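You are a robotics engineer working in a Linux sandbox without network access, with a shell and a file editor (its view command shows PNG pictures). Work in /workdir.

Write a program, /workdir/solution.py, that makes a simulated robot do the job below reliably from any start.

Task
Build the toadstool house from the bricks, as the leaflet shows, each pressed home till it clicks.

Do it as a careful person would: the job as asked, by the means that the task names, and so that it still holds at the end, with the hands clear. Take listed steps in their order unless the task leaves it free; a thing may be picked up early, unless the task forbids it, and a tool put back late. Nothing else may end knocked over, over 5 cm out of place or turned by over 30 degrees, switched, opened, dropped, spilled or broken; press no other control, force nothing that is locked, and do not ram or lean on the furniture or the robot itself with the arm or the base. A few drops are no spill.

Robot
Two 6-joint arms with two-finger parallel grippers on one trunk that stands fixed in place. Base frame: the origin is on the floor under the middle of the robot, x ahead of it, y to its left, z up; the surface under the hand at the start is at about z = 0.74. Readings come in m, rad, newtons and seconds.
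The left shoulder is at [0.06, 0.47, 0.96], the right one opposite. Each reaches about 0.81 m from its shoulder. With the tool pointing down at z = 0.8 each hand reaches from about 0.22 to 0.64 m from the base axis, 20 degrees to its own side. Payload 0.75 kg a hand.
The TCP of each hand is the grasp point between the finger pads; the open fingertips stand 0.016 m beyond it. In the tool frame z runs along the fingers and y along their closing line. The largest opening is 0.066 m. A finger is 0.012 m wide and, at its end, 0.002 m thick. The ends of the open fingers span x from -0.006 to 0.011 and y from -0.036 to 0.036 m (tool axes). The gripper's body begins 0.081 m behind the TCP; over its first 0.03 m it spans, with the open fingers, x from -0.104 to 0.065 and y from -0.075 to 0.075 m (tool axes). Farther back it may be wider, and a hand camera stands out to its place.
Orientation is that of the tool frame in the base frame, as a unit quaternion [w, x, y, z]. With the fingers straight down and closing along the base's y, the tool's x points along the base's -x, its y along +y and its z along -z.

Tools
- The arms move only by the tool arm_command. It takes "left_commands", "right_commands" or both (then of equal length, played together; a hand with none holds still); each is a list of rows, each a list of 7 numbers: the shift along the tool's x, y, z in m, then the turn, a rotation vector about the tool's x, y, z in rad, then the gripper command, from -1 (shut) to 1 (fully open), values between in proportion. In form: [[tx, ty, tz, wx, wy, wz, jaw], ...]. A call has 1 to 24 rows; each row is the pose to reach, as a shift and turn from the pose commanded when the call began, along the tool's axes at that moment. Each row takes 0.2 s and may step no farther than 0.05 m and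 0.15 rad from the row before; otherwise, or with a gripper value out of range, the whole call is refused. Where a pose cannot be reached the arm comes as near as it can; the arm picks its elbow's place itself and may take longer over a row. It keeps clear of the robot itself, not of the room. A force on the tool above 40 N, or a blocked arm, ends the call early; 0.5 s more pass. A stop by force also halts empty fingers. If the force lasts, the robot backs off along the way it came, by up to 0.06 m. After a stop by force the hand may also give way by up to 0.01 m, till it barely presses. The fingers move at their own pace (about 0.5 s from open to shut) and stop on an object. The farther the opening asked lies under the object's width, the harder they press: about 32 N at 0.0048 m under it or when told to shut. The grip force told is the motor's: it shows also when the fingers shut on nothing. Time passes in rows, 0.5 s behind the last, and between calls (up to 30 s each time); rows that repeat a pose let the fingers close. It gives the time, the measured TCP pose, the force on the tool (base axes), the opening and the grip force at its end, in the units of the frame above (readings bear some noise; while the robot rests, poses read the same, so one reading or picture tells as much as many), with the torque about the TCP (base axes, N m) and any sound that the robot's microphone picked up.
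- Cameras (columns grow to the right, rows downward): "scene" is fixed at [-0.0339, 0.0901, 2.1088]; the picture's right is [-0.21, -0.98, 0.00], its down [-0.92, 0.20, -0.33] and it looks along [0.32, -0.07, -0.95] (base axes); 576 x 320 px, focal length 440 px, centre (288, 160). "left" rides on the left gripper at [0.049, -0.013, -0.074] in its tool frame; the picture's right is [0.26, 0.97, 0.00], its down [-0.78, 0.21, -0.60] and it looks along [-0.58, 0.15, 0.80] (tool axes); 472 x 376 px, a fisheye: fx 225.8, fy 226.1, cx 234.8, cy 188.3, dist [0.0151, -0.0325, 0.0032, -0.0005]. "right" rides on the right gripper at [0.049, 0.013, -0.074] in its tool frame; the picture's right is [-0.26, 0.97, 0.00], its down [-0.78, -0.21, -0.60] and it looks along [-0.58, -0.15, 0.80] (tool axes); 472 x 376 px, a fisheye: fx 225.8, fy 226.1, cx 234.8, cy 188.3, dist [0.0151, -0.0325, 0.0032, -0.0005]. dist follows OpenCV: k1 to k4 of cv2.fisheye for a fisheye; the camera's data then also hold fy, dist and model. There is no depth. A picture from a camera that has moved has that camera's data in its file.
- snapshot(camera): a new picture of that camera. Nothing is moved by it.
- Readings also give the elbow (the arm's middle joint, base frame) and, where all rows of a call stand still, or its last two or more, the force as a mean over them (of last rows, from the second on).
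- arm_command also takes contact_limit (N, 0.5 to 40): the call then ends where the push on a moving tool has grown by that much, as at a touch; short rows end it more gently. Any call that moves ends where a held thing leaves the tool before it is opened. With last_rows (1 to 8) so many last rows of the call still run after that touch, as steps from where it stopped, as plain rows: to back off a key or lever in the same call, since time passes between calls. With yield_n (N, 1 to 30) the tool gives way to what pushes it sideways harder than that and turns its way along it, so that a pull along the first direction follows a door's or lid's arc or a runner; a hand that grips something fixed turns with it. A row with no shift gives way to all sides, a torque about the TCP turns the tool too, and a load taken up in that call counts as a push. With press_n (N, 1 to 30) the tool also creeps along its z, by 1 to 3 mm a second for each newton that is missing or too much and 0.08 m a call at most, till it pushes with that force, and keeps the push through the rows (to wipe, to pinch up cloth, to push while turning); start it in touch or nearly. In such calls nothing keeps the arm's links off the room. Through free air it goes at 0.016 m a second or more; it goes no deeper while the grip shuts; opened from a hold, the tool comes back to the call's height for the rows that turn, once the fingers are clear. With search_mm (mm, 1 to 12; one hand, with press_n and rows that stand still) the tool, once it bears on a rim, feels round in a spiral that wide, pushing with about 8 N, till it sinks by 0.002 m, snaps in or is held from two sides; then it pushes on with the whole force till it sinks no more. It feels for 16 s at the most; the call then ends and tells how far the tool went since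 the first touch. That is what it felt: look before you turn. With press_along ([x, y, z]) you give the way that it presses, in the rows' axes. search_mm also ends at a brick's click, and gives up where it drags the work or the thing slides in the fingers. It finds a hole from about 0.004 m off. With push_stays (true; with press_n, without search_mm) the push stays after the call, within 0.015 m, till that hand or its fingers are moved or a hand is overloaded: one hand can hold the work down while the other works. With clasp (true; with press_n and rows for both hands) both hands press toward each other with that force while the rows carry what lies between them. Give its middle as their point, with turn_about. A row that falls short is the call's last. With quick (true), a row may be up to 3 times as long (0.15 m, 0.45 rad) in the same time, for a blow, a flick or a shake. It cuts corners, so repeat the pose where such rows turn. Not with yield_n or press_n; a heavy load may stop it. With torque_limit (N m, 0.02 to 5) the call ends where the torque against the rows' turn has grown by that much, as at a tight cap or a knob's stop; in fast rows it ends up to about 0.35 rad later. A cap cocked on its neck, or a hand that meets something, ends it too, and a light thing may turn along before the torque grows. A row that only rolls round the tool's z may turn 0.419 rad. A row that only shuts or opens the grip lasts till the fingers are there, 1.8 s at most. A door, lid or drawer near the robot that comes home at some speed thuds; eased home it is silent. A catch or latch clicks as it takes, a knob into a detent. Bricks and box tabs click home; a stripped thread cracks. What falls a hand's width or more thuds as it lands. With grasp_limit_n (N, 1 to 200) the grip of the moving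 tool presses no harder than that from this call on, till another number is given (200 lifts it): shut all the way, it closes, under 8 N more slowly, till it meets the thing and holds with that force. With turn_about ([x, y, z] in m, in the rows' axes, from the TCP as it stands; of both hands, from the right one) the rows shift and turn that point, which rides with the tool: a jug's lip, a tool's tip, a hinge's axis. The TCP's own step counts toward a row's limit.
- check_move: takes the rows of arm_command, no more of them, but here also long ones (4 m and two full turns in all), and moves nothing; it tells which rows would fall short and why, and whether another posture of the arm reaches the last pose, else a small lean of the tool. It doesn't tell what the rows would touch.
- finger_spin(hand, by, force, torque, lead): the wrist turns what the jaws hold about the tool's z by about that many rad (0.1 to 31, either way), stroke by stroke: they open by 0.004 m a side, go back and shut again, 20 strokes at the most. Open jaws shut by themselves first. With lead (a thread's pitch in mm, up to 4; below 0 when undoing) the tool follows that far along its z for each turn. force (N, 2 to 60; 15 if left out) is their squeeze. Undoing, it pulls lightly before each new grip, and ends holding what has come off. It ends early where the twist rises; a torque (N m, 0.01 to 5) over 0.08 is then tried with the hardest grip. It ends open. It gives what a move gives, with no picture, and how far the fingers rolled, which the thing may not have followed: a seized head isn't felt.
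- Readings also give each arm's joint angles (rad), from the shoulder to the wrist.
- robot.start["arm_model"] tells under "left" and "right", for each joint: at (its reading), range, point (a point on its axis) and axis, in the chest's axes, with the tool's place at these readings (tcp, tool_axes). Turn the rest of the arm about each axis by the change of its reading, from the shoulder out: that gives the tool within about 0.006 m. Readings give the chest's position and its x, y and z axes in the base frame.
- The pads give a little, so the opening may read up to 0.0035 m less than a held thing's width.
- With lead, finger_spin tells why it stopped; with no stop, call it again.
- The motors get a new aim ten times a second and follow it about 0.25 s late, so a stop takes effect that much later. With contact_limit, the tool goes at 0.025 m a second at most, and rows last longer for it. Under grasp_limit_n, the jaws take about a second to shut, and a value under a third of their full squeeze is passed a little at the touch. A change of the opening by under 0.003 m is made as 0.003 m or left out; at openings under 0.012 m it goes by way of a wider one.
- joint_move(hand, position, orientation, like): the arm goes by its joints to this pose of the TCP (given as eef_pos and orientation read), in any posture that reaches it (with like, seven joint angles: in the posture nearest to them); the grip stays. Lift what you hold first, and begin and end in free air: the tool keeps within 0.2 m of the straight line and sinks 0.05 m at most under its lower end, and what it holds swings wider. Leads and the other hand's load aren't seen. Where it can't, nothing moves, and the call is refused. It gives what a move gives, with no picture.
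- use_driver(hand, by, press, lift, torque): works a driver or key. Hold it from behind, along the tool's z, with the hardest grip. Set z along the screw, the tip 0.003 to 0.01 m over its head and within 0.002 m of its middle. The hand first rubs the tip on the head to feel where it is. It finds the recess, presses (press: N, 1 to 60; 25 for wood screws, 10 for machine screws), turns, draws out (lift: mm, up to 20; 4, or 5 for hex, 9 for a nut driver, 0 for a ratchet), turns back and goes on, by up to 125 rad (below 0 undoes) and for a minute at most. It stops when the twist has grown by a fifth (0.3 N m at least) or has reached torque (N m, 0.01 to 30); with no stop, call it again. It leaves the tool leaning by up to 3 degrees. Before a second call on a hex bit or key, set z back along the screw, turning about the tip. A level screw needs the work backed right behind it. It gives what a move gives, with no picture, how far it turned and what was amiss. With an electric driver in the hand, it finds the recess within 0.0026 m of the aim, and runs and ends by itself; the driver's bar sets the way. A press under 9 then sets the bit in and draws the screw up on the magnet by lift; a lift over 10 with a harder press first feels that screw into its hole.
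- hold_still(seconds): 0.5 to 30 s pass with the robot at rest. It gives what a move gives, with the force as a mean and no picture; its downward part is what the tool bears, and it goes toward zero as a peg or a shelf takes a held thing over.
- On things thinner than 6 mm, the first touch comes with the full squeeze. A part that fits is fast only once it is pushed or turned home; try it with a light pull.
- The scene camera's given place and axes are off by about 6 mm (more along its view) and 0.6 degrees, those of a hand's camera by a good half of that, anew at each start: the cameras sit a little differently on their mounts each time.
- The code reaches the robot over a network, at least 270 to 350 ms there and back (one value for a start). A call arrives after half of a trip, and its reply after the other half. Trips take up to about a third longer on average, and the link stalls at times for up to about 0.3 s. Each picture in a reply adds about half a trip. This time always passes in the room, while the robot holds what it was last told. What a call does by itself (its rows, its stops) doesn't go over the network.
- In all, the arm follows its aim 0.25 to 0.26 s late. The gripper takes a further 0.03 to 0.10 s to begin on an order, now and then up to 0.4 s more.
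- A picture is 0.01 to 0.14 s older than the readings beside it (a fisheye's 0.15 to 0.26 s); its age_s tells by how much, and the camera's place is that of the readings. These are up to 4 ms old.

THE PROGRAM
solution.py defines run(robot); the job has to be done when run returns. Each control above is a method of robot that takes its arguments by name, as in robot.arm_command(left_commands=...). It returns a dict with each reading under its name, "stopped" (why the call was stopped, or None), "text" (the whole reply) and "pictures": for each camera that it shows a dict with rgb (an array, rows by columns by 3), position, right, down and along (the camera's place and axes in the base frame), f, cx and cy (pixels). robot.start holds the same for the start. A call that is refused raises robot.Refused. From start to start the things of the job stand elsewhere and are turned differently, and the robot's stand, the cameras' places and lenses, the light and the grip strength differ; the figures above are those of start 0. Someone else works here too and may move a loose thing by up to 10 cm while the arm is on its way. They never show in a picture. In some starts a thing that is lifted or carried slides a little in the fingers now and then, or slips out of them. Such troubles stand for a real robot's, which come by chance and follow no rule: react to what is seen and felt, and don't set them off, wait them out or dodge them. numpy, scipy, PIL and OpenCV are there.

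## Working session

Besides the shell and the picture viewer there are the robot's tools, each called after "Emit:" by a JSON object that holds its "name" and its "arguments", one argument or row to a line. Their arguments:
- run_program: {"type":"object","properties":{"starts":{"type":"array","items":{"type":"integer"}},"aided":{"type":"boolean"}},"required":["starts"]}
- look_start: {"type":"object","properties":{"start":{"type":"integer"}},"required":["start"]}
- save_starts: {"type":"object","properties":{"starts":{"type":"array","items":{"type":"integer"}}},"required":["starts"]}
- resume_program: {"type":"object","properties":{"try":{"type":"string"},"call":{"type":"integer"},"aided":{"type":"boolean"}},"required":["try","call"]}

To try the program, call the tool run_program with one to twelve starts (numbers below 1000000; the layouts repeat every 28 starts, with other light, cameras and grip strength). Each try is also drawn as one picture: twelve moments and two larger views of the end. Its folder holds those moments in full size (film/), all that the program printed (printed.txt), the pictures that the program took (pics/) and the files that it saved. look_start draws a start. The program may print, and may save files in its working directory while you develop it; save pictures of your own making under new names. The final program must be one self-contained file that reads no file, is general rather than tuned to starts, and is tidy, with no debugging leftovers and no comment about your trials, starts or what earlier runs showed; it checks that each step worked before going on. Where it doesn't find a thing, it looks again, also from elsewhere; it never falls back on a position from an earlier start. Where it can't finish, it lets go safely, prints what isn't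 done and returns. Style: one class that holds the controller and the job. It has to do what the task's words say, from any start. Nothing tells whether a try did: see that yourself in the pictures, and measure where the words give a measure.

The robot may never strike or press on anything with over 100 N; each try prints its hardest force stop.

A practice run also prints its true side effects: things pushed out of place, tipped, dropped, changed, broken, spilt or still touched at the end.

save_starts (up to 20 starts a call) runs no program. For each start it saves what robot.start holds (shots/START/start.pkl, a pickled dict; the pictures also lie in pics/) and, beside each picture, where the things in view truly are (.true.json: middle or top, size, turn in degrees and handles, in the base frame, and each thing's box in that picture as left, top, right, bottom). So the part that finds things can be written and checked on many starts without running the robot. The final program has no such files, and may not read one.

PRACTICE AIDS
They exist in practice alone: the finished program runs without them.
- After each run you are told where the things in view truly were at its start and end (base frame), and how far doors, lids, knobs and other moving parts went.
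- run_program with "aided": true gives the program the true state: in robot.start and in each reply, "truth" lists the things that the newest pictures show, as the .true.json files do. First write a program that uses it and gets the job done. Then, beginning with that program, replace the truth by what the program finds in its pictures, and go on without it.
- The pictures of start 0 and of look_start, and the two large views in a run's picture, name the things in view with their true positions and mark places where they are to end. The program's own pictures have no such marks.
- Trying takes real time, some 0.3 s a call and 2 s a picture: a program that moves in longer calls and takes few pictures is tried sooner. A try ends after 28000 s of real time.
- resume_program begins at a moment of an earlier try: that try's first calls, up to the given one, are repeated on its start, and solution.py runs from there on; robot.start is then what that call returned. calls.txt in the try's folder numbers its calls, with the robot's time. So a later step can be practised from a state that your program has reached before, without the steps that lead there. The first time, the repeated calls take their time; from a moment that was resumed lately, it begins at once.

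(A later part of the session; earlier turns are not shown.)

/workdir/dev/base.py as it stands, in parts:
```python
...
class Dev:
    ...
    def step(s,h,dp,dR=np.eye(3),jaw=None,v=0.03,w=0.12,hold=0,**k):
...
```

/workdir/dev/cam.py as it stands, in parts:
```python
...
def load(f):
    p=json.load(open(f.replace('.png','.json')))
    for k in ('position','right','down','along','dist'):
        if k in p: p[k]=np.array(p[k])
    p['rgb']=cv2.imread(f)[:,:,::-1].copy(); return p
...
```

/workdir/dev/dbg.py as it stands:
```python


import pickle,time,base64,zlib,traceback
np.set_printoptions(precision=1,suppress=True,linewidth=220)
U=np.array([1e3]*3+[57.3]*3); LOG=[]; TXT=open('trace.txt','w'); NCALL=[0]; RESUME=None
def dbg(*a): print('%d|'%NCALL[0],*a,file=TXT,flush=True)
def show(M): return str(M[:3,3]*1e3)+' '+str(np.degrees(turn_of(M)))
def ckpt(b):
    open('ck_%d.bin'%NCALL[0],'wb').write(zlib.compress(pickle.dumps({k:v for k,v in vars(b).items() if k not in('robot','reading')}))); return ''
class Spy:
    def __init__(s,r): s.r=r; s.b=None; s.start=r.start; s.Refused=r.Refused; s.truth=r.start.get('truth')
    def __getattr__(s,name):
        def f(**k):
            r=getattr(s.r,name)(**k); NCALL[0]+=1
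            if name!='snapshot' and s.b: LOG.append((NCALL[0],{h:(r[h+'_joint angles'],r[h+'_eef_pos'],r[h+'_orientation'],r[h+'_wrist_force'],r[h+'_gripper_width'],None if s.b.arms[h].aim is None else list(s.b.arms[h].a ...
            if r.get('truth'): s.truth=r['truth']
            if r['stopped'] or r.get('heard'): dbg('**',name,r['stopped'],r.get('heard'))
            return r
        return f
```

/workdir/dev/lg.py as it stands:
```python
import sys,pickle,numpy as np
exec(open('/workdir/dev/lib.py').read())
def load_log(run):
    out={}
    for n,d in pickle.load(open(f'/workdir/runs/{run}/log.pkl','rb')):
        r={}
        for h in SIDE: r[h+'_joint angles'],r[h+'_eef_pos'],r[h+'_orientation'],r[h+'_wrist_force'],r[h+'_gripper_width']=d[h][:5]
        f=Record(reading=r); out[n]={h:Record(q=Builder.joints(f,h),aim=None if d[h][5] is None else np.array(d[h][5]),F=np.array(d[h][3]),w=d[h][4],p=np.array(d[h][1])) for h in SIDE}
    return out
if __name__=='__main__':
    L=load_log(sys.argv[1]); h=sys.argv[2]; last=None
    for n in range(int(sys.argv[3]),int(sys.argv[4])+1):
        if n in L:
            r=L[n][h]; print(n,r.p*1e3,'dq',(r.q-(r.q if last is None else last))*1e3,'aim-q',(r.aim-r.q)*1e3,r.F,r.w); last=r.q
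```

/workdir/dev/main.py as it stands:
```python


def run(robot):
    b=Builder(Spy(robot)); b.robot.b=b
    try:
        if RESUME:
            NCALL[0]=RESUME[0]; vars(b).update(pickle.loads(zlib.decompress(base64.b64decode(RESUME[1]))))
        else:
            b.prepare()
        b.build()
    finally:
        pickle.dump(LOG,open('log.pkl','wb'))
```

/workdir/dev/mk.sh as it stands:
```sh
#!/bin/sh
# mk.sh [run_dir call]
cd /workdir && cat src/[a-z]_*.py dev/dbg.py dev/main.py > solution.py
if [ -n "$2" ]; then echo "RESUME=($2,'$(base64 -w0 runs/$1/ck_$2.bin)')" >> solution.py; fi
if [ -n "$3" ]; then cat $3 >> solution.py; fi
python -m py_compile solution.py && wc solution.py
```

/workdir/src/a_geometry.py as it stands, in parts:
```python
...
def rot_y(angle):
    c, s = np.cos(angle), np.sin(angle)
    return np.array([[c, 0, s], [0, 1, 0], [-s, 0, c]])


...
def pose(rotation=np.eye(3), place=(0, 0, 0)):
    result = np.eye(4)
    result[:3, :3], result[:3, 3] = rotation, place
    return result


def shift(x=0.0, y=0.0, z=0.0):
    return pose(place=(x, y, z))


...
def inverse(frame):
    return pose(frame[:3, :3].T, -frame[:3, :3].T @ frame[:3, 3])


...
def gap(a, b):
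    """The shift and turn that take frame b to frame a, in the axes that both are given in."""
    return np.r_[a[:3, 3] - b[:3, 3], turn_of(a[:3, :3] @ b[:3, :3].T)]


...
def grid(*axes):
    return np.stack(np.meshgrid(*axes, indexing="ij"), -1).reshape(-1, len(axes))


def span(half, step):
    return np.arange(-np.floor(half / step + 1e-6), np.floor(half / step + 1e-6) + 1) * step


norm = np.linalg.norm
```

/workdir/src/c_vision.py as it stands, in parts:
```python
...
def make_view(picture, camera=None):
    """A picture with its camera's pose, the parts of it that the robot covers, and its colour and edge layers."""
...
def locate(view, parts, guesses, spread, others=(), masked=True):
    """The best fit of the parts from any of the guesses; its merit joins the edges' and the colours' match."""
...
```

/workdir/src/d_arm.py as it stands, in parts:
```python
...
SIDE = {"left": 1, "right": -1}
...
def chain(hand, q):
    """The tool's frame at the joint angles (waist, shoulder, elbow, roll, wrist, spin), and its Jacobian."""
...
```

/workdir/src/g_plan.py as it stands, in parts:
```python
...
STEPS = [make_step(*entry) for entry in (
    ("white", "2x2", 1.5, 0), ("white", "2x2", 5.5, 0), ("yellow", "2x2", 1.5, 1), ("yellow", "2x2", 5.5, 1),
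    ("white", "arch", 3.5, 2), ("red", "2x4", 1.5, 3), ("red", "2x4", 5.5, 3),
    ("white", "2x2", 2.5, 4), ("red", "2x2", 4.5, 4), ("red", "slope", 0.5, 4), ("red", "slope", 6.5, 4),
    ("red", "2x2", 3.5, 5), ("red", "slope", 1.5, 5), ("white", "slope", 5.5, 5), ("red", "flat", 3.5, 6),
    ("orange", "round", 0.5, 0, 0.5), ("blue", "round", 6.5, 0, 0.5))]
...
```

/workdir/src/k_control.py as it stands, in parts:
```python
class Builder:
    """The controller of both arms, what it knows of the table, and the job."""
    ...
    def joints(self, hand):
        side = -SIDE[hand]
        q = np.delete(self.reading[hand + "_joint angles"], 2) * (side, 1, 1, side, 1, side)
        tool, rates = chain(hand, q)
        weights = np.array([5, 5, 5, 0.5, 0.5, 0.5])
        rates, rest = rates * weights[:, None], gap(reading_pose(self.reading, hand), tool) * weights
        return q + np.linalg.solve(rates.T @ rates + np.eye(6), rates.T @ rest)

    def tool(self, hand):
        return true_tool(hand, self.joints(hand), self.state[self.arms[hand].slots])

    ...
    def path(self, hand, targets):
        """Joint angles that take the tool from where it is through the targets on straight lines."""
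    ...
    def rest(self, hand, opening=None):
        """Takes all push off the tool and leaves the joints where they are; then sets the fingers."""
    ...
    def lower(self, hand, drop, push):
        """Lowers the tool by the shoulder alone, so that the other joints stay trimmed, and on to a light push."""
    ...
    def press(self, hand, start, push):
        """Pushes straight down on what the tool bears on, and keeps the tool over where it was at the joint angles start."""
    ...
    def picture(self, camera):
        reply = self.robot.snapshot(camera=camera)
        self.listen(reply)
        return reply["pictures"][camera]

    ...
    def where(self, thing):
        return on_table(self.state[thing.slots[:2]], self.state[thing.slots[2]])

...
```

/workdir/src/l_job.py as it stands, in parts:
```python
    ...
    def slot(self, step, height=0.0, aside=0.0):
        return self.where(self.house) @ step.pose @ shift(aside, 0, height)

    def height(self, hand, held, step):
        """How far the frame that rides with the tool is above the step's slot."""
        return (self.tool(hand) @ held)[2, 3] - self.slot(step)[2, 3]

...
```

View /tmp/m.png

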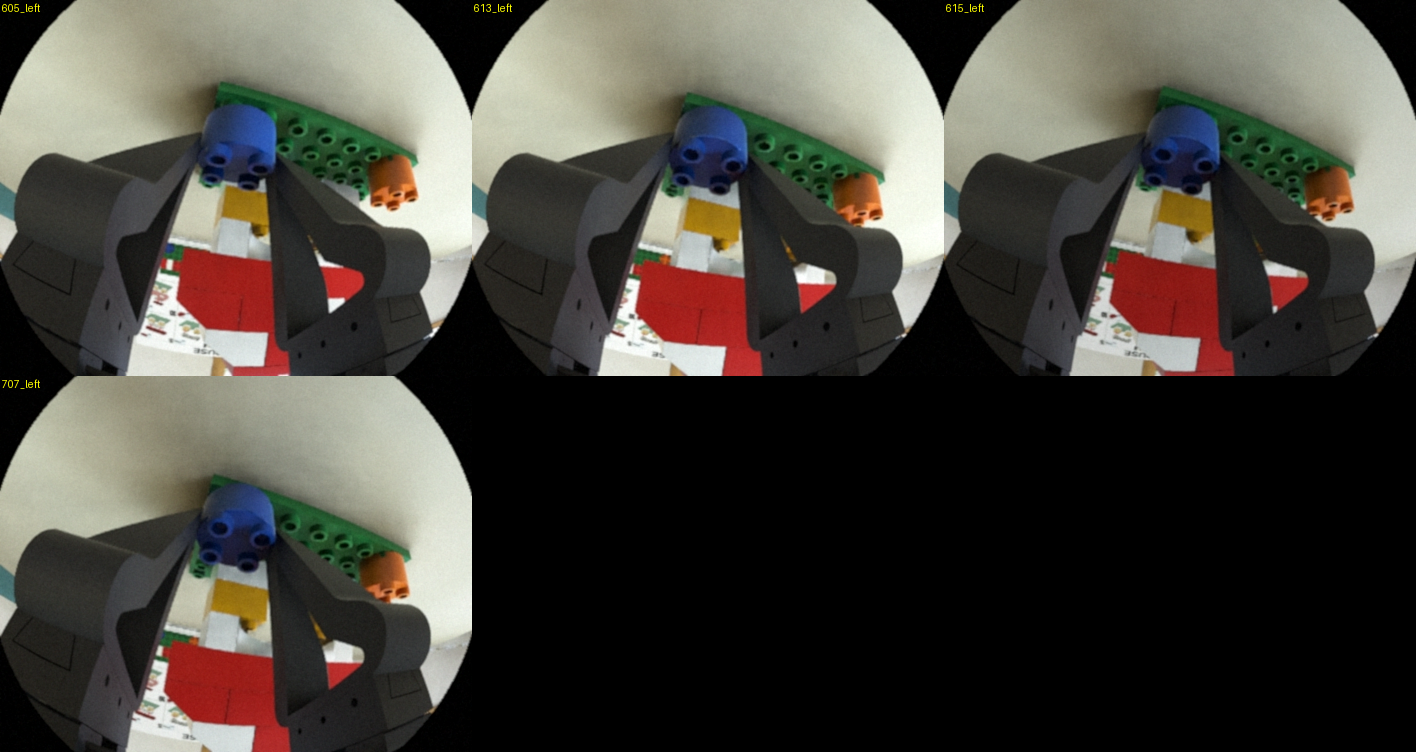

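```bash
cd /workdir; cat > /tmp/k.py <<'E'
exec(open('/workdir/dev/lg.py').read().split("if __name__")[0])
A=[];B=[];Q=[]
for run in sorted(glob.glob('/workdir/runs/01[67]*')):
    run=run.split('/')[-1]
    if not os.path.exists(f'/workdir/runs/{run}/log.pkl') or run in('017_start1','017_start5','017_start10'): continue
    L=load_log(run); ns=sorted(L)
    for a,b in zip(ns,ns[1:]):
        for h in SIDE:
            r0,r1=L[a][h],L[b][h]
            if r0.aim is None or norm(r0.p-r1.p)>0.008 or np.allclose(r0.aim,r1.aim): continue
            J=chain(h,r1.q)[1]; W=np.linalg.inv(J.T)[:3]
            A.append(W*((r1.aim-r1.q)-(r0.aim-r0.q))); B.append(-(r1.F-r0.F)); Q.append(r1.q)
A=np.array(A);B=np.array(B);Q=np.array(Q)
np.set_printoptions(precision=2)
for name,m in (('all',np.abs(Q[:,3])>-1),('upright',np.abs(Q[:,3])<0.2),('rolled',np.abs(Q[:,3])>0.5)):
    a,b=A[m].reshape(-1,6),B[m].ravel(); w=np.ones(len(b))
    for _ in range(8):
        K=np.linalg.lstsq(a*w[:,None],b*w,rcond=None)[0]; r=a@K-b; w=1/np.sqrt(1+r**2)
    print(name,m.sum(),K,np.median(np.abs(r)),np.sqrt(np.diag(np.linalg.inv((a*w[:,None]).T@(a*w[:,None])))))
E
python /tmp/k.py; cat dev/tries.py | head -40
```

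```text
all 4996 [ 130.14   70.52  118.09  -32.02 -122.63   14.1 ] 2.3937769254679924 [6.65 0.48 0.66 1.2  1.35 1.02]
upright 4169 [  92.32   63.3   113.3    -9.91 -141.89    1.64] 2.676785750519529 [10.98  0.51  0.68  7.23  1.44  4.85]
rolled 781 [147.3  104.06 134.09 -35.99 -20.91  16.86] 1.3110410407265884 [8.88 1.25 2.2  1.35 3.89 1.13]
import sys,re,glob,numpy as np
def nums(s): return [np.array(m.replace(',',' ').split(),float) for m in re.findall(r'\[([-\d\., e]+)\]',s)]
rows=[]
for f in sorted(sum((glob.glob(f'runs/{p}*/trace.txt') for p in sys.argv[2:]),[])):
    n=0;cur=None;thumb=False;step='';last=None;att=0
    for l in open(f):
        w=l.split()
        if len(w)<2: continue
        if w[1]=='STEP': step=' '.join(w[2:5]); n=0; att=0
        if w[1]=='FINAL': step='final'
        if w[1]=='held': n=0
        if w[1]=='THUMB': thumb=True
        if w[1]=='settle': n+=1; last=nums(l)
        if w[1]=='TRY':
            cur=dict(run=f.split('/')[1],call=int(w[0][:-1]),step=step,att=att,thumb=thumb,n=n,last=last,e=nums(l)[0]/10,F=[np.linalg.norm(nums(l)[1]).round().astype(int).item()],z=[round(float(nums(l)[0][2])/10,1)],click=None,stop=False); rows.append(cur); thumb=False; att+=1; n=0
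        if w[1]=='press' and cur: cur['z'].append(round(float(nums(l)[0][2])/10,1)); cur['F'].append(int(round(np.linalg.norm(nums(l)[1]))))
        if w[1]=='**' and cur and int(w[0][:-1])-cur['call']<=len(cur['z'])+1:
            if 'click' in l and cur['click'] is None: cur['click']=int(w[0][:-1])-cur['call']
            if 'stopped' in l: cur['stop']=True
np.set_printoptions(precision=1,suppress=True)
for r in rows:
    if r['step']!='final' and (sys.argv[1]=='all' or (sys.argv[1]=='bad' and (r['click'] is None or r['stop']))): print(r['run'][9:],r['call'],r['step'],'T' if r['thumb'] else r['att'],'n',r['n'],r['last'][0][:2],'->',r['e'][[0,1,3,4,5]],r['F'],r['z'],r['click'],'STOP'*r['stop'])
R=[r for r in rows if not r['thumb']]
d=np.array([np.hypot(*r['e'][:2]) for r in R]); ok=np.array([r['click'] is not None for r in R])
print([(b,int(m.sum()),int(ok[m].sum())) for a,b in zip([0,.3,.5,.7,.9,1.2,1.6],[.3,.5,.7,.9,1.2,1.6,9]) for m in [(d>=a)&(d<b)]])
print('first try ok',np.mean([r['click'] is not None for r in R if r['att']==0]).round(2),'settles',np.bincount([r['n'] for r in R]),'stops',sum(r['stop'] for r in R),'thumbs',sum(r['thumb'] and r['step']!='final' for r in rows),'thumb clicks',sum(r['thumb'] and r['click'] is not None for r in rows))
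if sys.argv[1]=='force':
    for run in sorted({r['run'] for r in R}): print(run[9:],' '.join('%s:%s'%(r['step'].split()[0],('T' if r['thumb'] else '')+str(r['F'][min(r['click'],len(r['F'])-1)])+'/%d'%r['click']) for r in rows if r['run']==run and r['click'] is not None))
if sys.argv[1]=='late':
    print(' | '.join('%s:%s %s'%(r['run'][9:],r['step'].split()[0],str(r['z'][:r['click']+1]).replace(', ',' ')) for r in R if r['click'] is not None and r['click']>=2 and r['z'][1]>1.2))
    print('first',np.percentile([r['z'][0] for r in R if r['click'] is not None],[0,5,25,50,75,95,100]),'at click',np.percentile([r['z'][min(r['click'],len(r['z'])-1)] for r in R if r['click'] is not None],[0,5,25,50,75,95,98,100]))
```

```bash
cd /workdir; cat > /tmp/k.py <<'E'
exec(open('/workdir/dev/lg.py').read().split("if __name__")[0])
D=[];B=[];Q=[];JJ=[];R=[]
for run in sorted(glob.glob('/workdir/runs/01[67]*')):
    run=run.split('/')[-1]
    if not os.path.exists(f'/workdir/runs/{run}/log.pkl') or run in('017_start1','017_start5','017_start10'): continue
    L=load_log(run)
    T=open(f'/workdir/runs/{run}/trace.txt').read().split('\n')
    for l in T:
        w=l.split()
        if len(w)>2 and w[1] in('TRY','press') and int(w[0][:-1]) in L:
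            n=int(w[0][:-1])
            for h in SIDE:
                r=L[n][h]
                if r.p[2]<0.9:
                    D.append(r.aim-r.q);B.append(r.F);Q.append(r.q);JJ.append(chain(h,r.q)[1]);R.append((run,n,float(w[2])))
D,B,Q,JJ=map(np.array,(D,B,Q,JJ)); np.set_printoptions(precision=2)
tau=-np.einsum('nij,ni->nj',JJ[:,:3],B); tz=-JJ[:,2]*B[:,2:3]
for name,m in (('upright',np.abs(Q[:,3])<0.2),('rolled',np.abs(Q[:,3])>0.4)):
  for j in range(6):
    for t in (tau,tz):
        a=np.c_[t[m,j],np.ones(m.sum())]; c=np.linalg.lstsq(a,D[m,j],rcond=None)[0]
        print(name,j,'K %.1f off %.1f res %.1f tau sd %.2f'%(1/c[0],c[1]*1e3,np.std(a@c-D[m,j])*1e3,t[m,j].std()),end='   |  ')
    print()
m=np.abs(Q[:,3])>0.4
for i in np.where(m)[0][:60]: print(R[i],'tz4 %.2f tau4 %.2f'%(tz[i,3],tau[i,3]),(D[i]*1e3).round(),B[i])
E
python /tmp/k.py
```

```text
upright 0 K 407.9 off -0.1 res 1.2 tau sd 0.49   |  upright 0 K inf off -0.3 res 1.7 tau sd 0.00   |  
upright 1 K 344.2 off -4.2 res 7.8 tau sd 4.60   |  upright 1 K 293.9 off -7.8 res 6.9 tau sd 4.07   |  
upright 2 K 488.3 off -3.2 res 6.2 tau sd 3.73   |  upright 2 K 260.0 off -10.4 res 5.2 tau sd 2.18   |  
upright 3 K 71.2 off -0.3 res 2.6 tau sd 0.27   |  upright 3 K 24.5 off -0.1 res 2.0 tau sd 0.10   |  
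upright 4 K 630.0 off 1.9 res 4.1 tau sd 1.40   |  upright 4 K 51.7 off 2.1 res 4.0 tau sd 0.12   |  
upright 5 K -4951917475384758632448.0 off -0.9 res 2.1 tau sd 0.00   |  upright 5 K -2567442334054507610112.0 off -0.9 res 2.1 tau sd 0.00   |  
rolled 0 K 200.2 off 0.1 res 2.6 tau sd 1.27   |  rolled 0 K inf off -0.4 res 6.9 tau sd 0.00   |  
rolled 1 K 297.2 off -5.5 res 5.6 tau sd 4.93   |  rolled 1 K 252.7 off -8.9 res 5.6 tau sd 4.18   |  
rolled 2 K 393.5 off -3.2 res 3.3 tau sd 4.11   |  rolled 2 K 226.8 off -9.1 res 4.4 tau sd 2.28   |  
rolled 3 K 58.9 off -1.7 res 8.3 tau sd 1.34   |  rolled 3 K 39.3 off -0.9 res 10.2 tau sd 0.87   |  
rolled 4 K 165.8 off -0.3 res 4.8 tau sd 1.25   |  rolled 4 K 72.5 off 0.0 res 3.4 tau sd 0.60   |  
rolled 5 K 1334273821165557121024.0 off -0.1 res 11.1 tau sd 0.00   |  rolled 5 K 1444130165512109817856.0 off -0.1 res 11.1 tau sd 0.00   |  
('016_start0', 606, 7.0) tz4 0.42 tau4 0.20 [-1.  5. -4.  2.  2. -1.] [-3.1 -7.8  8.5]
('016_start0', 607, 13.0) tz4 0.73 tau4 1.12 [ 4. 19. 11. 25.  8.  9.] [ 4.1  1.3 15.4]
('016_start0', 608, 19.0) tz4 1.13 tau4 1.59 [ 7. 39. 17. 27.  5. 15.] [ 4.8  1.6 24. ]
('016_start0', 609, 25.0) tz4 1.18 tau4 1.79 [10. 52. 23. 31. 11. 11.] [ 6.7  4.  25.8]
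('016_start0', 645, 7.0) tz4 0.32 tau4 0.09 [  0.   5.  -4.  10.   1. -13.] [-3.4 -2.7  8.8]
('016_start0', 646, 13.0) tz4 0.45 tau4 0.53 [ 1. 15. 11. 12.  3.  6.] [ 1.1  0.1 12.7]
('016_start0', 647, 19.0) tz4 0.82 tau4 0.96 [ 1. 34. 14. 14.  2. 11.] [ 2.1  2.7 23.4]
('016_start0', 689, 7.0) tz4 0.33 tau4 0.11 [ 0.  0. -5. -1. -0. -2.] [-3.2 -6.9  4.3]
('016_start0', 690, 13.0) tz4 1.55 tau4 2.60 [15. 26. 11. 42. -6. 13.] [ 6.9  1.3 21.9]
('016_start0', 691, 19.0) tz4 2.08 tau4 3.58 [23. 43. 15. 63. -8. 19.] [ 8.8 -1.4 29.6]
('016_start0', 692, 24.0) tz4 2.60 tau4 4.86 [30. 56. 20. 77. -9. 20.] [13.8 -0.5 38.6]
('016_start0', 705, 7.0) tz4 -0.05 tau4 -0.03 [-0.  0. -4.  4. -2. -0.] [ 0.3 -0.2  2.1]
('016_start0', 706, 13.0) tz4 -0.33 tau4 -0.51 [ -1.  18.  10. -13.  16.   3.] [ 4.   4.1 15.5]
('016_start0', 707, 19.0) tz4 -0.42 tau4 -0.60 [-1. 33. 17. -9. 17. -4.] [ 2.8  3.7 19.6]
('016_start0', 708, 25.0) tz4 -0.56 tau4 -0.93 [ -1.  45.  23. -16.  25.  -3.] [ 9.4  8.7 26.2]
('016_start0', 709, 31.0) tz4 -0.67 tau4 -1.09 [ -1.  56.  30. -20.  32.  -6.] [ 8.1  9.1 31.4]
('016_start0', 710, 33.0) tz4 -0.70 tau4 -1.11 [  1.  62.  32. -24.  31.  -3.] [12.6 10.1 32.8]
('016_start11', 594, 7.0) tz4 0.24 tau4 0.10 [ -1.   5.  -4.  11.   1. -15.] [-3.8  1.7  9.5]
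('016_start11', 595, 13.0) tz4 0.36 tau4 0.50 [ 1. 13. 13. 15. 12.  1.] [ 3.3 -1.8 14.3]
('016_start11', 619, 7.0) tz4 0.29 tau4 0.01 [  2.   6.  -4.   9.   3. -11.] [-3.3  3.5  8.7]
('016_start11', 620, 13.0) tz4 0.56 tau4 0.54 [  2.  11.  10.  36.  -8. -17.] [-0.3  0.4 17.3]
('016_start11', 668, 7.0) tz4 0.25 tau4 0.31 [ 0.  0. -4. -1.  1. -2.] [ 1.  -0.4  4.2]
('016_start11', 669, 13.0) tz4 1.15 tau4 1.85 [ 8. 22. 10. 34.  1.  7.] [ 4.  -4.8 20.9]
('016_start11', 670, 19.0) tz4 1.39 tau4 2.38 [13. 35. 16. 50. -0. 12.] [ 1.5 -7.  25.3]
('016_start11', 671, 25.0) tz4 1.79 tau4 3.09 [18. 49. 22. 60. -1. 17.] [ 6.3 -9.1 33.8]
('016_start11', 681, 7.0) tz4 -0.21 tau4 -0.11 [-1. -3. -4. -3.  1. -1.] [-1.8  2.4  6.4]
('016_start11', 682, 13.0) tz4 -0.45 tau4 -0.75 [ -1.  18.  11. -21.   5.  -3.] [ 5.  -1.9 13.7]
('016_start11', 683, 19.0) tz4 -0.70 tau4 -1.01 [ -4.  30.  19. -16.   8. -14.] [ 4.9 -0.3 21.7]
('016_start11', 684, 25.0) tz4 -0.82 tau4 -1.29 [ -5.  42.  25. -23.  10. -13.] [ 7.9 -3.6 25.3]
('016_start11', 685, 31.0) tz4 -0.98 tau4 -1.54 [ -6.  53.  31. -38.  15.  -5.] [ 9.3 -3.3 30.5]
('016_start11', 686, 35.0) tz4 -1.08 tau4 -1.77 [ -6.  61.  35. -37.  15. -15.] [11.7 -6.8 33.9]
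('016_start12', 542, 7.0) tz4 0.32 tau4 -0.02 [-1.  5. -3. -2. -5.  1.] [-7.8  3.8  8.7]
('016_start12', 543, 13.0) tz4 0.49 tau4 0.63 [ 2. 15. 13.  5.  6. 10.] [-0.4 -1.9 13.8]
('016_start12', 567, 7.0) tz4 -0.25 tau4 -0.02 [-0.  4. -3.  1. -2. -5.] [-5.4  7.   9.3]
('016_start12', 568, 13.0) tz4 -0.35 tau4 -0.49 [ -1.  15.  13. -16.  13.  -2.] [ 2.9 -3.2 13.3]
('016_start12', 608, 7.0) tz4 0.17 tau4 0.15 [-0. -1. -4.  7. -1. -9.] [0.2 0.3 4.2]
('016_start12', 609, 13.0) tz4 0.63 tau4 1.03 [ 4. 21. 12. 13.  8. 17.] [ 0.4 -4.9 15.9]
('016_start12', 610, 19.0) tz4 0.89 tau4 1.38 [ 6. 34. 18. 21. 10. 11.] [ 5.3 -5.7 22.3]
('016_start12', 611, 25.0) tz4 1.08 tau4 1.83 [ 6. 46. 25. 39. 15.  9.] [ 9.3 -8.6 27.4]
('016_start12', 612, 31.0) tz4 1.33 tau4 2.19 [ 8. 58. 32. 43. 18. 17.] [  8.6 -10.2  34. ]
('016_start12', 629, 7.0) tz4 -0.23 tau4 0.11 [ 0. -1. -5.  1. -1.  1.] [-4.3  6.3  3.6]
('016_start12', 630, 13.0) tz4 -1.25 tau4 -1.98 [ -9.  23.  12. -41.  -2.  -8.] [ 5.3 -0.1 20.7]
('016_start12', 631, 19.0) tz4 -1.52 tau4 -2.66 [-18.  37.  19. -48.  -1. -16.] [ 8.4 -0.3 25.8]
('016_start12', 632, 25.0) tz4 -2.01 tau4 -3.56 [-21.  50.  26. -70.  -2. -16.] [12.6 -3.6 34.4]
('016_start18', 680, 7.0) tz4 0.20 tau4 0.13 [ -1.   5.  -4.   6.  -0. -10.] [-0.8  0.4  6.2]
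('016_start18', 681, 13.0) tz4 0.41 tau4 0.54 [ 1. 16.  9. 17.  9. -1.] [ 2.2  1.5 13.2]
('016_start18', 719, 7.0) tz4 -0.26 tau4 -0.08 [-0.  5. -4.  1. -0.  2.] [-4.8 -2.1  8.4]
('016_start18', 720, 13.0) tz4 -0.35 tau4 -0.48 [ -1.  14.  11. -11.  10. -10.] [ 2.1  1.7 11.9]
('016_start18', 721, 19.0) tz4 -0.62 tau4 -0.84 [ -1.  34.  18.  -4.   5. -22.] [ 4.7  2.9 20.8]
('016_start18', 722, 25.0) tz4 -0.70 tau4 -1.13 [ -0.  45.  21. -23.  16.  -2.] [ 9.   5.5 24. ]
('016_start18', 767, 7.0) tz4 0.35 tau4 0.08 [-1. -1. -5. -1. -2. -2.] [-3.2 -3.5  6.2]
('016_start18', 768, 13.0) tz4 1.13 tau4 1.66 [ 7. 20. 14. 33. -2.  8.] [ 4.9  1.1 20.8]
('016_start18', 769, 19.0) tz4 1.33 tau4 2.38 [13. 34. 21. 40. -2. 15.] [10.6  5.1 24.8]
('016_start18', 770, 25.0) tz4 1.74 tau4 3.18 [18. 47. 27. 57.  1. 19.] [13.2  2.4 33. ]
('016_start18', 781, 7.0) tz4 -0.22 tau4 -0.03 [-0. -2. -4. -2. -2.  7.] [-4.7 -1.   3.8]
('016_start18', 782, 13.0) tz4 -1.13 tau4 -1.63 [ -8.  22.  11. -32.   4.  -8.] [ 3.3  4.1 20.1]
('016_start18', 783, 19.0) tz4 -1.43 tau4 -2.28 [-14.  36.  18. -36.   5. -15.] [ 1.   7.4 25.9]
('016_start18', 784, 25.0) tz4 -1.82 tau4 -3.14 [-17.  49.  26. -50.   5. -19.] [ 6.3 11.2 33.4]
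('016_start2', 528, 7.0) tz4 -0.40 tau4 -0.17 [-0.  5. -4. -5. -2.  7.] [-2.8  0.5  7.6]
('016_start2', 529, 13.0) tz4 -0.71 tau4 -1.11 [ -4.  16.  11. -19.  -5.  -9.] [ 4.7 -1.4 14.2]/tmp/k.py:22: RuntimeWarning: divide by zero encountered in scalar divide
  print(name,j,'K %.1f off %.1f res %.1f tau sd %.2f'%(1/c[0],c[1]*1e3,np.std(a@c-D[m,j])*1e3,t[m,j].std()),end='   |  ')
```

```bash
cd /workdir; cat > /tmp/x.py <<'E'
def probe(b,hand,tag):
    brick=b.arms[hand].load; tool=b.tool(hand); step=STEPS[b.done]
    view=make_view(b.picture(hand),tool@b.arms[hand].mount)
    g=[tool @ shift(x, 0, z) @ pose(rot_y(tilt)) @ brick.held for x, z, tilt in grid(span(0.004, 0.004), span(0.004, 0.004), span(0.3, 0.1))]
    f=locate(view,brick.parts,g,np.array([0.003,0.003,0.003,0.1,0.1,0.1]),masked=False)
    H=b.where(b.house)
    h=locate(view,b.house.parts,[H]+[shift(x,y,z)@H for x,y,z in grid(span(0.003,0.003),span(0.003,0.003),span(0.002,0.002))],[0.01]*3+[0.06,0.06,0.1],[('round',f.pose)])
    S=inverse(h.pose@step.pose)
    print(tag,'read',gap(inverse(b.slot(step))@tool@brick.held,np.eye(4))*U,'true',gap(S@tool@brick.held,np.eye(4))*U,'brick',gap(S@f.pose,np.eye(4))*U,'%.2f %.2f'%(h.match,f.match),'aim-q',(b.arms[hand].aim-b.joints(hand))*1e3,b.reading[hand+'_wrist_force'],b.clicks)
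def push_home(self, hand, held, step, hardest, stuck=0.0026):
    probe(self,hand,'above')
    self.lower(hand, self.height(hand, held, step) - 0.0035, 7); probe(self,hand,'7')
    start=self.joints(hand)
    for p in (8,10,13,19):
        self.press(hand,start,p); probe(self,hand,p)
    self.rest(hand); probe(self,hand,'rest')
    raise SystemExit
Builder.push_home=push_home
_run=run
def run(robot):
    try: _run(robot)
    except SystemExit: pass
E
dev/mk.sh 017_start4 540 /tmp/x.py
```

```text
  1776  11349 262604 solution.py
```

Emit:
{"name": "resume_program", "arguments": {
  "try": "017_start4",
  "call": 540
}}

```text
start 4: the program ran to its end; ended at 1015 s after 27 calls; force stops 0; side effects: toadstool is still touched; picture: runs/022_start4/film.png
truly, at the start (base frame, m): green base plate middle [0.529, 0.091, 0.745], turned -85.0 degrees; white two-by-two brick middle [0.383, 0.013, 0.752], turned -136.0 degrees; white two-by-two brick middle [0.623, 0.094, 0.752], turned -107.0 degrees; yellow two-by-two brick middle [0.329, 0.11, 0.752], turned -173.0 degrees; yellow two-by-two brick middle [0.533, 0.318, 0.752], turned 142.0 degrees; white two-by-six arch brick middle [0.554, -0.047, 0.752], turned 15.0 degrees; red two-by-four brick middle [0.513, 0.557, 0.752], turned 90.0 degrees; red two-by-four brick middle [0.421, 0.121, 0.752], turned 128.0 degrees; white two-by-two brick middle [0.391, -0.099, 0.752], turned 16.0 degrees; red two-by-two brick middle [0.345, 0.329, 0.752], turned -30.0 degrees; red two-by-two sloped brick middle [0.499, 0.475, 0.752], turned -18.0 degrees; red two-by-two sloped brick middle [0.445, -0.144, 0.752], turned 105.0 degrees; red two-by-two brick middle [0.445, 0.318, 0.752], turned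 105.0 degrees; red two-by-two sloped brick middle [0.378, -0.159, 0.752], turned 105.0 degrees; white two-by-two sloped brick middle [0.51, 0.419, 0.752], turned 114.0 degrees; red two-by-four building plate middle [0.488, 0.242, 0.745], turned -50.0 degrees
truly, at the end (base frame, m): green base plate middle [0.414, 0.132, 0.745], turned -103.0 degrees; white two-by-two brick middle [0.423, 0.097, 0.758], turned 167.0 degrees; yellow two-by-two brick middle [0.437, 0.159, 0.777], turned -103.0 degrees; yellow two-by-two brick middle [0.422, 0.097, 0.777], turned 77.0 degrees; white two-by-six arch brick middle [0.43, 0.128, 0.797], turned 77.0 degrees; red two-by-four brick middle [0.422, 0.097, 0.816], turned -103.0 degrees; red two-by-four brick middle [0.437, 0.159, 0.816], turned -103.0 degrees; red two-by-two brick middle [0.429, 0.128, 0.854], turned -103.0 degrees; red two-by-two sloped brick middle [0.44, 0.175, 0.835], turned 77.0 degrees; red two-by-two sloped brick middle [0.436, 0.16, 0.854], turned 77.0 degrees; red two-by-two brick middle [0.426, 0.113, 0.835], turned -13.0 degrees; red two-by-two sloped brick middle [0.418, 0.082, 0.835], turned -103.0 degrees; white two-by-two sloped brick middle [0.422, 0.097, 0.854], turned -103.0 degrees; red two-by-four building plate middle [0.429, 0.128, 0.867], turned -103.0 degrees; orange round brick middle [0.394, 0.186, 0.758], turned -103.0 degrees; blue round brick middle [0.368, 0.093, 0.76], turned -14.0 degrees
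above read [ 1.1  1.4  7.7  0.1  0.2 -0. ] true [0.7 1.5 7.4 0.5 0.5 0.1] brick [ 1.5 -0.3  8.3 -0.5 -0.9  0. ] 0.55 0.50 aim-q [-0.  -9.9 -4.  -1.3  5.9  0.7] [0.6, 0.2, 1.9] 16
7 read [-0.3 -0.   3.  -0.2  0.5  0.2] true [-0.6 -0.1  2.8 -0.1  0.7  0.2] brick [-0.  -1.5  3.4 -0.9 -0.4 -0.6] 0.60 0.51 aim-q [ 0.6  7.  -5.  -3.9  0.   7.9] [-2.4, 2.7, 9.0] 16
8 read [-0.2 -0.2  2.7 -0.6  0.1  0.9] true [-0.5 -0.5  2.4 -0.5  0.2  0.9] brick [ 0.2 -1.8  3.5  0.8 -0.3 -1.4] 0.59 0.50 aim-q [ -2.7   8.8   9.7 -15.   -1.7  -7.7] [4.7, -2.1, 11.2] 16
10 read [-0.4 -2.1  0.9 -1.  -0.5  1.6] true [-0.7 -2.1  0.4 -0.8 -0.4  1.6] brick [-0.3 -1.3  1.1  7.5 -0.2 -0.6] 0.59 0.46 aim-q [-4.7 13.   9.2 -5.3  2.  -1.8] [3.4, -4.0, 9.6] 16
13 read [-0.2 -2.2  0.7 -0.9 -0.6  1.6] true [-0.6 -2.3  0.2 -0.8 -0.4  1.6] brick [ 0.  -1.8  1.2  7.2 -1.1  0.3] 0.59 0.45 aim-q [ -5.1  25.1   7.8 -11.3   3.9  -2.4] [0.5, 1.7, 16.9] 16
19 read [-0.4 -2.9  0.7 -1.3 -0.8  2.1] true [-0.5 -2.7  0.1 -1.1 -0.7  2.2] brick [ 0.  -2.2  2.  10.  -0.  -0.8] 0.60 0.46 aim-q [ -5.9  37.7  15.8 -23.3   1.2  -7.4] [2.9, 0.0, 22.4] 16
rest read [-0.4 -3.   0.1 -1.5 -0.9  2.3] true [-0.5 -2.7 -0.1 -1.  -0.8  2.3] brick [-0.3 -1.8  1.7 10.3  0.2 -0.3] 0.60 0.46 aim-q [ -1.  -24.1  -2.7   5.6  -0.1  -2.4] [-0.3, 0.1, -1.5] 15
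```

```bash
cd /workdir; python - <<'E'
import json,glob
f=sorted(glob.glob('shots/*/pics/*scene*.true.json'))[0]
j=json.load(open(f)); print(str(j)[:700])
E
python dev/tries.py late 017 | tail -2; python dev/tries.py all 017 016 | grep round | cut -c1-170; tail -5 runs/017_start4/trace.txt | cut -c1-200;  grep -c pop runs/01[567]*/trace.txt | grep -v ":0"
```

```text
{'time_s': 0.0, 'things': [{'name': 'green base plate', 'centre': [0.45, 0.014, 0.745], 'size': [0.128, 0.096, 0.011], 'yaw': -88.0, 'tilt': 0, 'foot_top_z': [0.74, 0.751], 'box': [256, 142, 300, 177]}, {'name': 'white two-by-two brick', 'centre': [0.516, -0.12, 0.752], 'size': [0.032, 0.032, 0.023], 'yaw': 61.0, 'tilt': 0, 'foot_top_z': [0.74, 0.763]}, {'name': 'white two-by-two brick', 'centre': [0.301, -0.157, 0.752], 'size': [0.032, 0.032, 0.023], 'yaw': 113.0, 'tilt': 0, 'foot_top_z': [0.74, 0.763], 'box': [333, 183, 347, 198]}, {'name': 'yellow two-by-two brick', 'centre': [0.295, -0.282, 0.752], 'size': [0.032, 0.032, 0.023], 'yaw': 61.0, 'tilt': 0, 'foot_top_z': [0.74, 0.763], 'box':
1:6 [3.1 1.8 0.3 0.2 -1.2] | 10:4 [4.2 3.8 -0.4 -1.8] | 10:5 [4.6 4.6 -0.4] | 10:6 [3.2 2.8 -0.1] | 10:7 [3.0 2.5 0.1 -0.7] | 13:4 [3.4 3.1 -1.2] | 13:6 [3.9 3.3 -0.8 -1.3] | 13:15 [3.4 2.6 2.2 -1.0] | 14:6 [2.8 2.1 -0.6] | 14:7 [2.6 1.4 -0.5 -0.8] | 14:15 [3.0 2.6 1.8 -0.7] | 2:5 [4.2 1.9 1.8 1.7 1.8 -5.3] | 2:6 [3.0 2.6 -0.3] | 2:7 [3.0 1.7 -0.1 -0.5] | 2:15 [3.5 3.1 2.5 -0.3] | 24:5 [3.7 3.0 1.8 0.7 -7.7] | 24:6 [2.6 2.0 -0.9] | 24:7 [3.0 2.2 -0.2 -1.4] | 24:15 [3.5 2.7 0.2 -1.5] | 26:15 [3.2 2.7 0.3] | 4:5 [4.6 3.5 -0.7] | 4:6 [3.0 2.5 0.7 0.4 0.4 -0.2] | 4:15 [3.7 3.3 0.9] | 6:1 [3.2 1.5 0.1] | 6:3 [3.0 1.8 -0.1] | 6:5 [3.2 1.3 -0.1] | 6:6 [3.2 2.6 0.4 -0.3] | 6:7 [3.0 2.1 -0.2 -1.7] | 6:8 [3.3 1.5 0.1] | 6:10 [3.0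 2.5 -0.1] | 6:15 [4.4 2.7 1.2 0.4 0.1] | 6:16 [3.9 3.7 -0.2 -0.7] | 8:6 [4.2 2.2 -0.2] | 8:7 [3.0 2.5 0.1 -0.1] | 8:11 [3.1 2.8 2.3 -2.3] | 8:15 [3.2 2.7 2.4 -0.8] | 8:17 [4.1 1.3 -1.0] | 9:4 [3.9 3.6 -0.8] | 9:6 [2.9 2.1 -0.6] | 9:7 [2.9 2.3 -0.9] | 9:15 [3.2 2.7 -0.4]
first [0.2 1.9 2.5 2.8 3.2 3.9 4.6] at click [-7.7 -1.7 -0.9 -0.6 -0.2  0.3  0.7  0.9]
0 606 16 orange round 0 n 3 [ 0.2 -0.1] -> [ 0.7  0.7 -0.  -0.1  0.7] [12, 16, 25, 27] [1.8, -0.8, -0.8, -1.6] 3 
0 645 17 blue round 0 n 7 [-0.1 -0.1] -> [ 0.1  0.4  0.2  0.3 -0.4] [10, 13, 24] [2.3, -0.6, -0.9] 2 
11 594 16 orange round 0 n 5 [ 0.3 -0.1] -> [ 0.3  0.3  0.3 -0.2 -0.2] [10, 15] [2.3, -0.8] 1 
11 619 17 blue round 0 n 6 [-0.  -0.2] -> [-0.3  0.2 -0.5 -0.2  0.1] [10, 17] [2.7, -0.5] 1 
12 542 16 orange round 0 n 8 [-0.5  0.3] -> [ 0.   0.6  0.3 -0.2 -0.3] [12, 14] [2.1, -0.8] 1 
12 567 17 blue round 0 n 8 [-0.3  0.1] -> [-0.2 -0.1 -0.1  0.2 -0.2] [13, 14] [1.6, -1.1] 1 
18 680 16 orange round 0 n 5 [0.3 0. ] -> [ 0.2  0.5 -0.2 -0.2 -0.2] [6, 13] [2.0, -0.8] 1 
18 719 17 blue round 0 n 8 [ 0.6 -0.2] -> [ 0.8  0.9  0.4 -0.3  0.1] [10, 12, 22, 26] [2.1, -0.9, -1.0, -1.8] 3 
2 528 16 orange round 0 n 6 [-0.3 -0.1] -> [ 0.5 -0.1  0.1 -0.2  0.1] [8, 15, 22] [2.5, -0.6, -1.0] 2 
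2 569 17 blue round 0 n 8 [0.3 0.1] -> [ 0.2 -0.5 -0.2 -0.   0.1] [9, 18, 25, 22] [2.8, 2.8, 2.4, -2.9] None 
2 587 17 blue round T n 4 [0.4 0.7] -> [-0.1 -1.3 -0.4 -0.   0.1] [5, 21] [-1.5, -5.5] None STOP
21 844 16 orange round 0 n 5 [-0.3 -0.1] -> [-0.   0.2 -0.2 -0.1 -0.3] [10, 16, 20, 27] [2.3, -0.8, -0.9, -1.2] 3 
21 869 17 blue round 0 n 6 [0.  0.3] -> [ 0.  -0.3  0.2 -0.1  0.4] [9, 13] [1.8, -1.4] 1 
3 716 16 orange round 0 n 8 [-0.5  0.2] -> [ 0.1  0.9  0.1 -0.2  0.3] [9, 19] [2.0, -1.7] 1 
3 739 17 blue round 0 n 5 [-0.3 -0.2] -> [ 0.2 -0.2  0.1  0.   0.2] [10, 17] [2.2, -0.9] 1 
7 593 16 orange round 0 n 8 [0.7 1.4] -> [-0.1  0.1  0.7 -0.3 -0.1] [10, 16, 26] [2.6, -0.3, -0.7] 2 
7 632 17 blue round 0 n 8 [-0.1 -0.3] -> [ 0.1 -0.5 -0.2  0.2  0.3] [13, 17, 24, 30] [3.4, 3.1, 3.1, 2.9] None 
7 644 17 blue round 1 n 5 [-0.1 -0. ] -> [ 0.6 -0.5 -1.1 -0.1 -0.1] [10, 15] [2.7, -0.4] 1 
13 567 16 orange round 0 n 5 [-0.  -0.2] -> [0.2 0.2 0.  0.5 0.3] [8, 12, 17, 24] [2.5, -0.2, -1.0, -1.6] 3 
13 591 17 blue round 0 n 3 [ 0.  -0.2] -> [ 0.  -0.9 -0.  -0.4 -0.2] [9, 16, 21] [2.5, -0.4, -0.9] 2 
14 562 16 orange round 0 n 11 [-0.7  0. ] -> [-1.2  1.9  0.7  0.2 -0.6] [13, 16, 19] [3.5, 3.1, 2.6] None 
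14 579 16 orange round 1 n 7 [ 0.2 -0.1] -> [ 0.3  0.1  0.2 -0.1 -0.7] [12, 17, 22, 29] [2.5, 2.2, 2.0, 1.8] None 
14 598 16 orange round 2 n 8 [-0.3 -0.5] -> [ 0.8  0.7  0.5 -0.2 -0.2] [10, 16, 20, 27] [1.8, -0.8, -1.1, -1.9] 3 
14 638 17 blue round 0 n 9 [ 0.1 -0.1] -> [-0.1 -0.5 -0.7 -0.1 -0.1] [12, 15, 24, 30] [1.9, -0.8, -1.0, -1.6] 3 
2 550 16 orange round 0 n 11 [ 0.5 -0.5] -> [-0.8  0.3  0.3  0.4 -0.3] [9, 17, 23] [3.6, 4.0, 3.7] None 
2 570 16 orange round 1 n 10 [-0.2 -0.2] -> [ 0.2  0.6  0.2 -0.5 -0.2] [8, 15] [2.5, -0.9] 1 
2 601 17 blue round 0 n 2 [0.3 0.3] -> [ 1.3 -0.3 -0.7 -0.  -0.6] [10, 18, 23] [3.6, 3.3, 3.0] None 
2 620 17 blue round 1 n 9 [0.5 0.1] -> [ 1.3 -0.8  0.6  0.9 -0.4] [10, 18] [3.6, 3.4] None 
2 634 17 blue round 2 n 5 [ 0.3 -0. ] -> [-0.2 -0.5 -0.2  0.2 -0.2] [8, 15, 24, 29] [2.4, -0.7, -1.0, -1.9] 3 
24 552 16 orange round 0 n 6 [ 0.4 -0.1] -> [-0.1  1.4 -0.1  0.2 -0.1] [7, 13] [2.5, -0.9] 1 
24 572 17 blue round 0 n 4 [0.1 0. ] -> [ 0.  -0.4  0.6 -0.  -0.2] [7, 15] [2.4, -0.8] 1 
26 602 16 orange round 0 n 3 [-0.2 -0.1] -> [ 0.4  0.9 -0.8 -0.4  0.1] [8, 16] [0.9, -2.1] 1 
26 623 17 blue round 0 n 4 [-0.1 -0.3] -> [ 0.3 -0.8  0.4 -0.1  0.4] [8, 15] [2.1, -1.0] 1 
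4 534 16 orange round 0 n 3 [0.  0.4] -> [-0.4 -0.2  0.2 -0.3  0.2] [10, 15] [2.8, -0.3] 1 
4 552 17 blue round 0 n 2 [ 0.2 -0.2] -> [-0.5 -0.1  0.4  0.3  0.2] [11, 16, 27, 30, 31] [2.8, 0.5, 0.3, 0.3, 0.3] None 
4 579 17 blue round 1 n 3 [0.4 0.2] -> [ 0.2 -0.3 -0.1  0.7  0.3] [10, 16, 26, 31] [3.1, 0.5, 0.3, 0.2] None 
4 609 17 blue round 2 n 7 [-0.3  0.1] -> [-0.1 -0.1  0.1  0.2  0.2] [12, 16, 25, 31] [2.7, 0.2, 0.1, -0.0] None 
4 644 17 blue round 3 n 11 [ 1.1 -0.1] -> [-0.6 -1.7 -0.8  0.8 -0.4] [14, 15, 25, 26] [2.7, -0.9, -1.1, -1.9] None 
4 671 17 blue round 4 n 6 [ 0.2 -0.1] -> [ 0.1 -0.5 -0.7  0.9  0.1] [12, 17, 25, 28] [3.6, 1.0, 0.9, 0.2] None 
4 698 17 blue round 5 n 4 [0.4 0.4] -> [ 0.4 -0.4  0.1  0.2  0.1] [14, 17, 23] [3.1, 3.1, 3.0] None 
4 710 17 blue round 6 n 2 [-0.1  0.2] -> [ 0.3 -0.3 -0.5  0.1 -0. ] [13, 17] [2.2, -0.9] 1 
6 624 16 orange round 0 n 10 [0.  0.2] -> [-0.7 -1.1 -0.2  0.3  0.1] [11, 21, 22, 31] [3.9, 3.7, -0.2, -0.7] 3 
6 648 17 blue round 0 n 4 [-0.   0.5] -> [0.4 0.8 0.2 0.  0.1] [11, 19, 23, 28] [2.9, 2.5, 2.4, 1.9] None 
6 662 17 blue round 1 n 8 [0.2 0. ] -> [-0.4  0.8 -0.7 -0.1  0.7] [8, 13] [2.3, -1.1] 1 
8 694 16 orange round 0 n 5 [ 0.4 -0.3] -> [-0.8  0.8  0.3 -0.2  0.4] [9, 14] [3.2, 2.4] None 
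8 707 16 orange round 1 n 5 [ 0.3 -0.3] -> [-0.9  1.7  0.8 -0.2  0.6] [10, 10, 17, 23] [2.6, -0.2, -0.9, -1.7] 3 
8 729 17 blue round 0 n 4 [-0.1  0.3] -> [ 0.5 -0.8 -0.5  0.2  0.5] [6, 12, 21, 24] [2.9, -0.6, -1.6, -3.3] None 
8 765 17 blue round 1 n 11 [ 0.1 -0.6] -> [-0.1 -1.4 -1.7  0.8  0.3] [6, 14, 26, 29] [3.7, 0.9, 0.6, 0.4] None 
8 791 17 blue round 2 n 3 [-0.  -0.4] -> [ 0.2 -1.  -0.6  0.8  0.1] [8, 14, 23, 23] [3.4, 0.4, -0.2, -1.4] None 
8 826 17 blue round 3 n 11 [ 0.2 -0.7] -> [ 0.6 -0.5 -1.8  0.9  0.6] [7, 10, 18] [4.1, 1.3, -1.0] 2 
9 645 16 orange round 0 n 3 [-0.1 -0. ] -> [ 0.1  0.3  0.2 -0.   0.5] [10, 12, 24] [3.4, -0.7, -1.4] 2 
9 667 17 blue round 0 n 5 [-0.5 -0. ] -> [-0.3  0.4 -0.1  0.1  0.2] [7, 9, 19] [3.0, 0.0, -0.7] 2 
766| TRY 7 [  8.  -17.3  -5.8  -9.8   3.2  -0.3] [-3.5, 4.2, 5.0]
767| press 13 [ 17.1 -27.9  -6.6 -21.1 -17.6  23. ] [6.2, 0.6, 21.8]
768| press 19 [ 27.5 -42.2  -6.1 -23.5 -21.7  27.9] [8.0, 3.9, 29.9]
769| press 21 [ 29.7 -42.   -4.8 -24.7 -25.   30.1] [10.4, 1.2, 35.5]
770| thumbed False -1.00780267831857
runs/015_start11/trace.txt:2
runs/015_start12/trace.txt:2
runs/015_start20/trace.txt:4
runs/015_start24/trace.txt:2
runs/016_start11/trace.txt:1
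runs/016_start21/trace.txt:2
runs/016_start26/trace.txt:1
runs/017_start24/trace.txt:1
runs/017_start26/trace.txt:1
runs/017_start4/trace.txt:1
runs/017_start6/trace.txt:1
runs/017_start9/trace.txt:1
```

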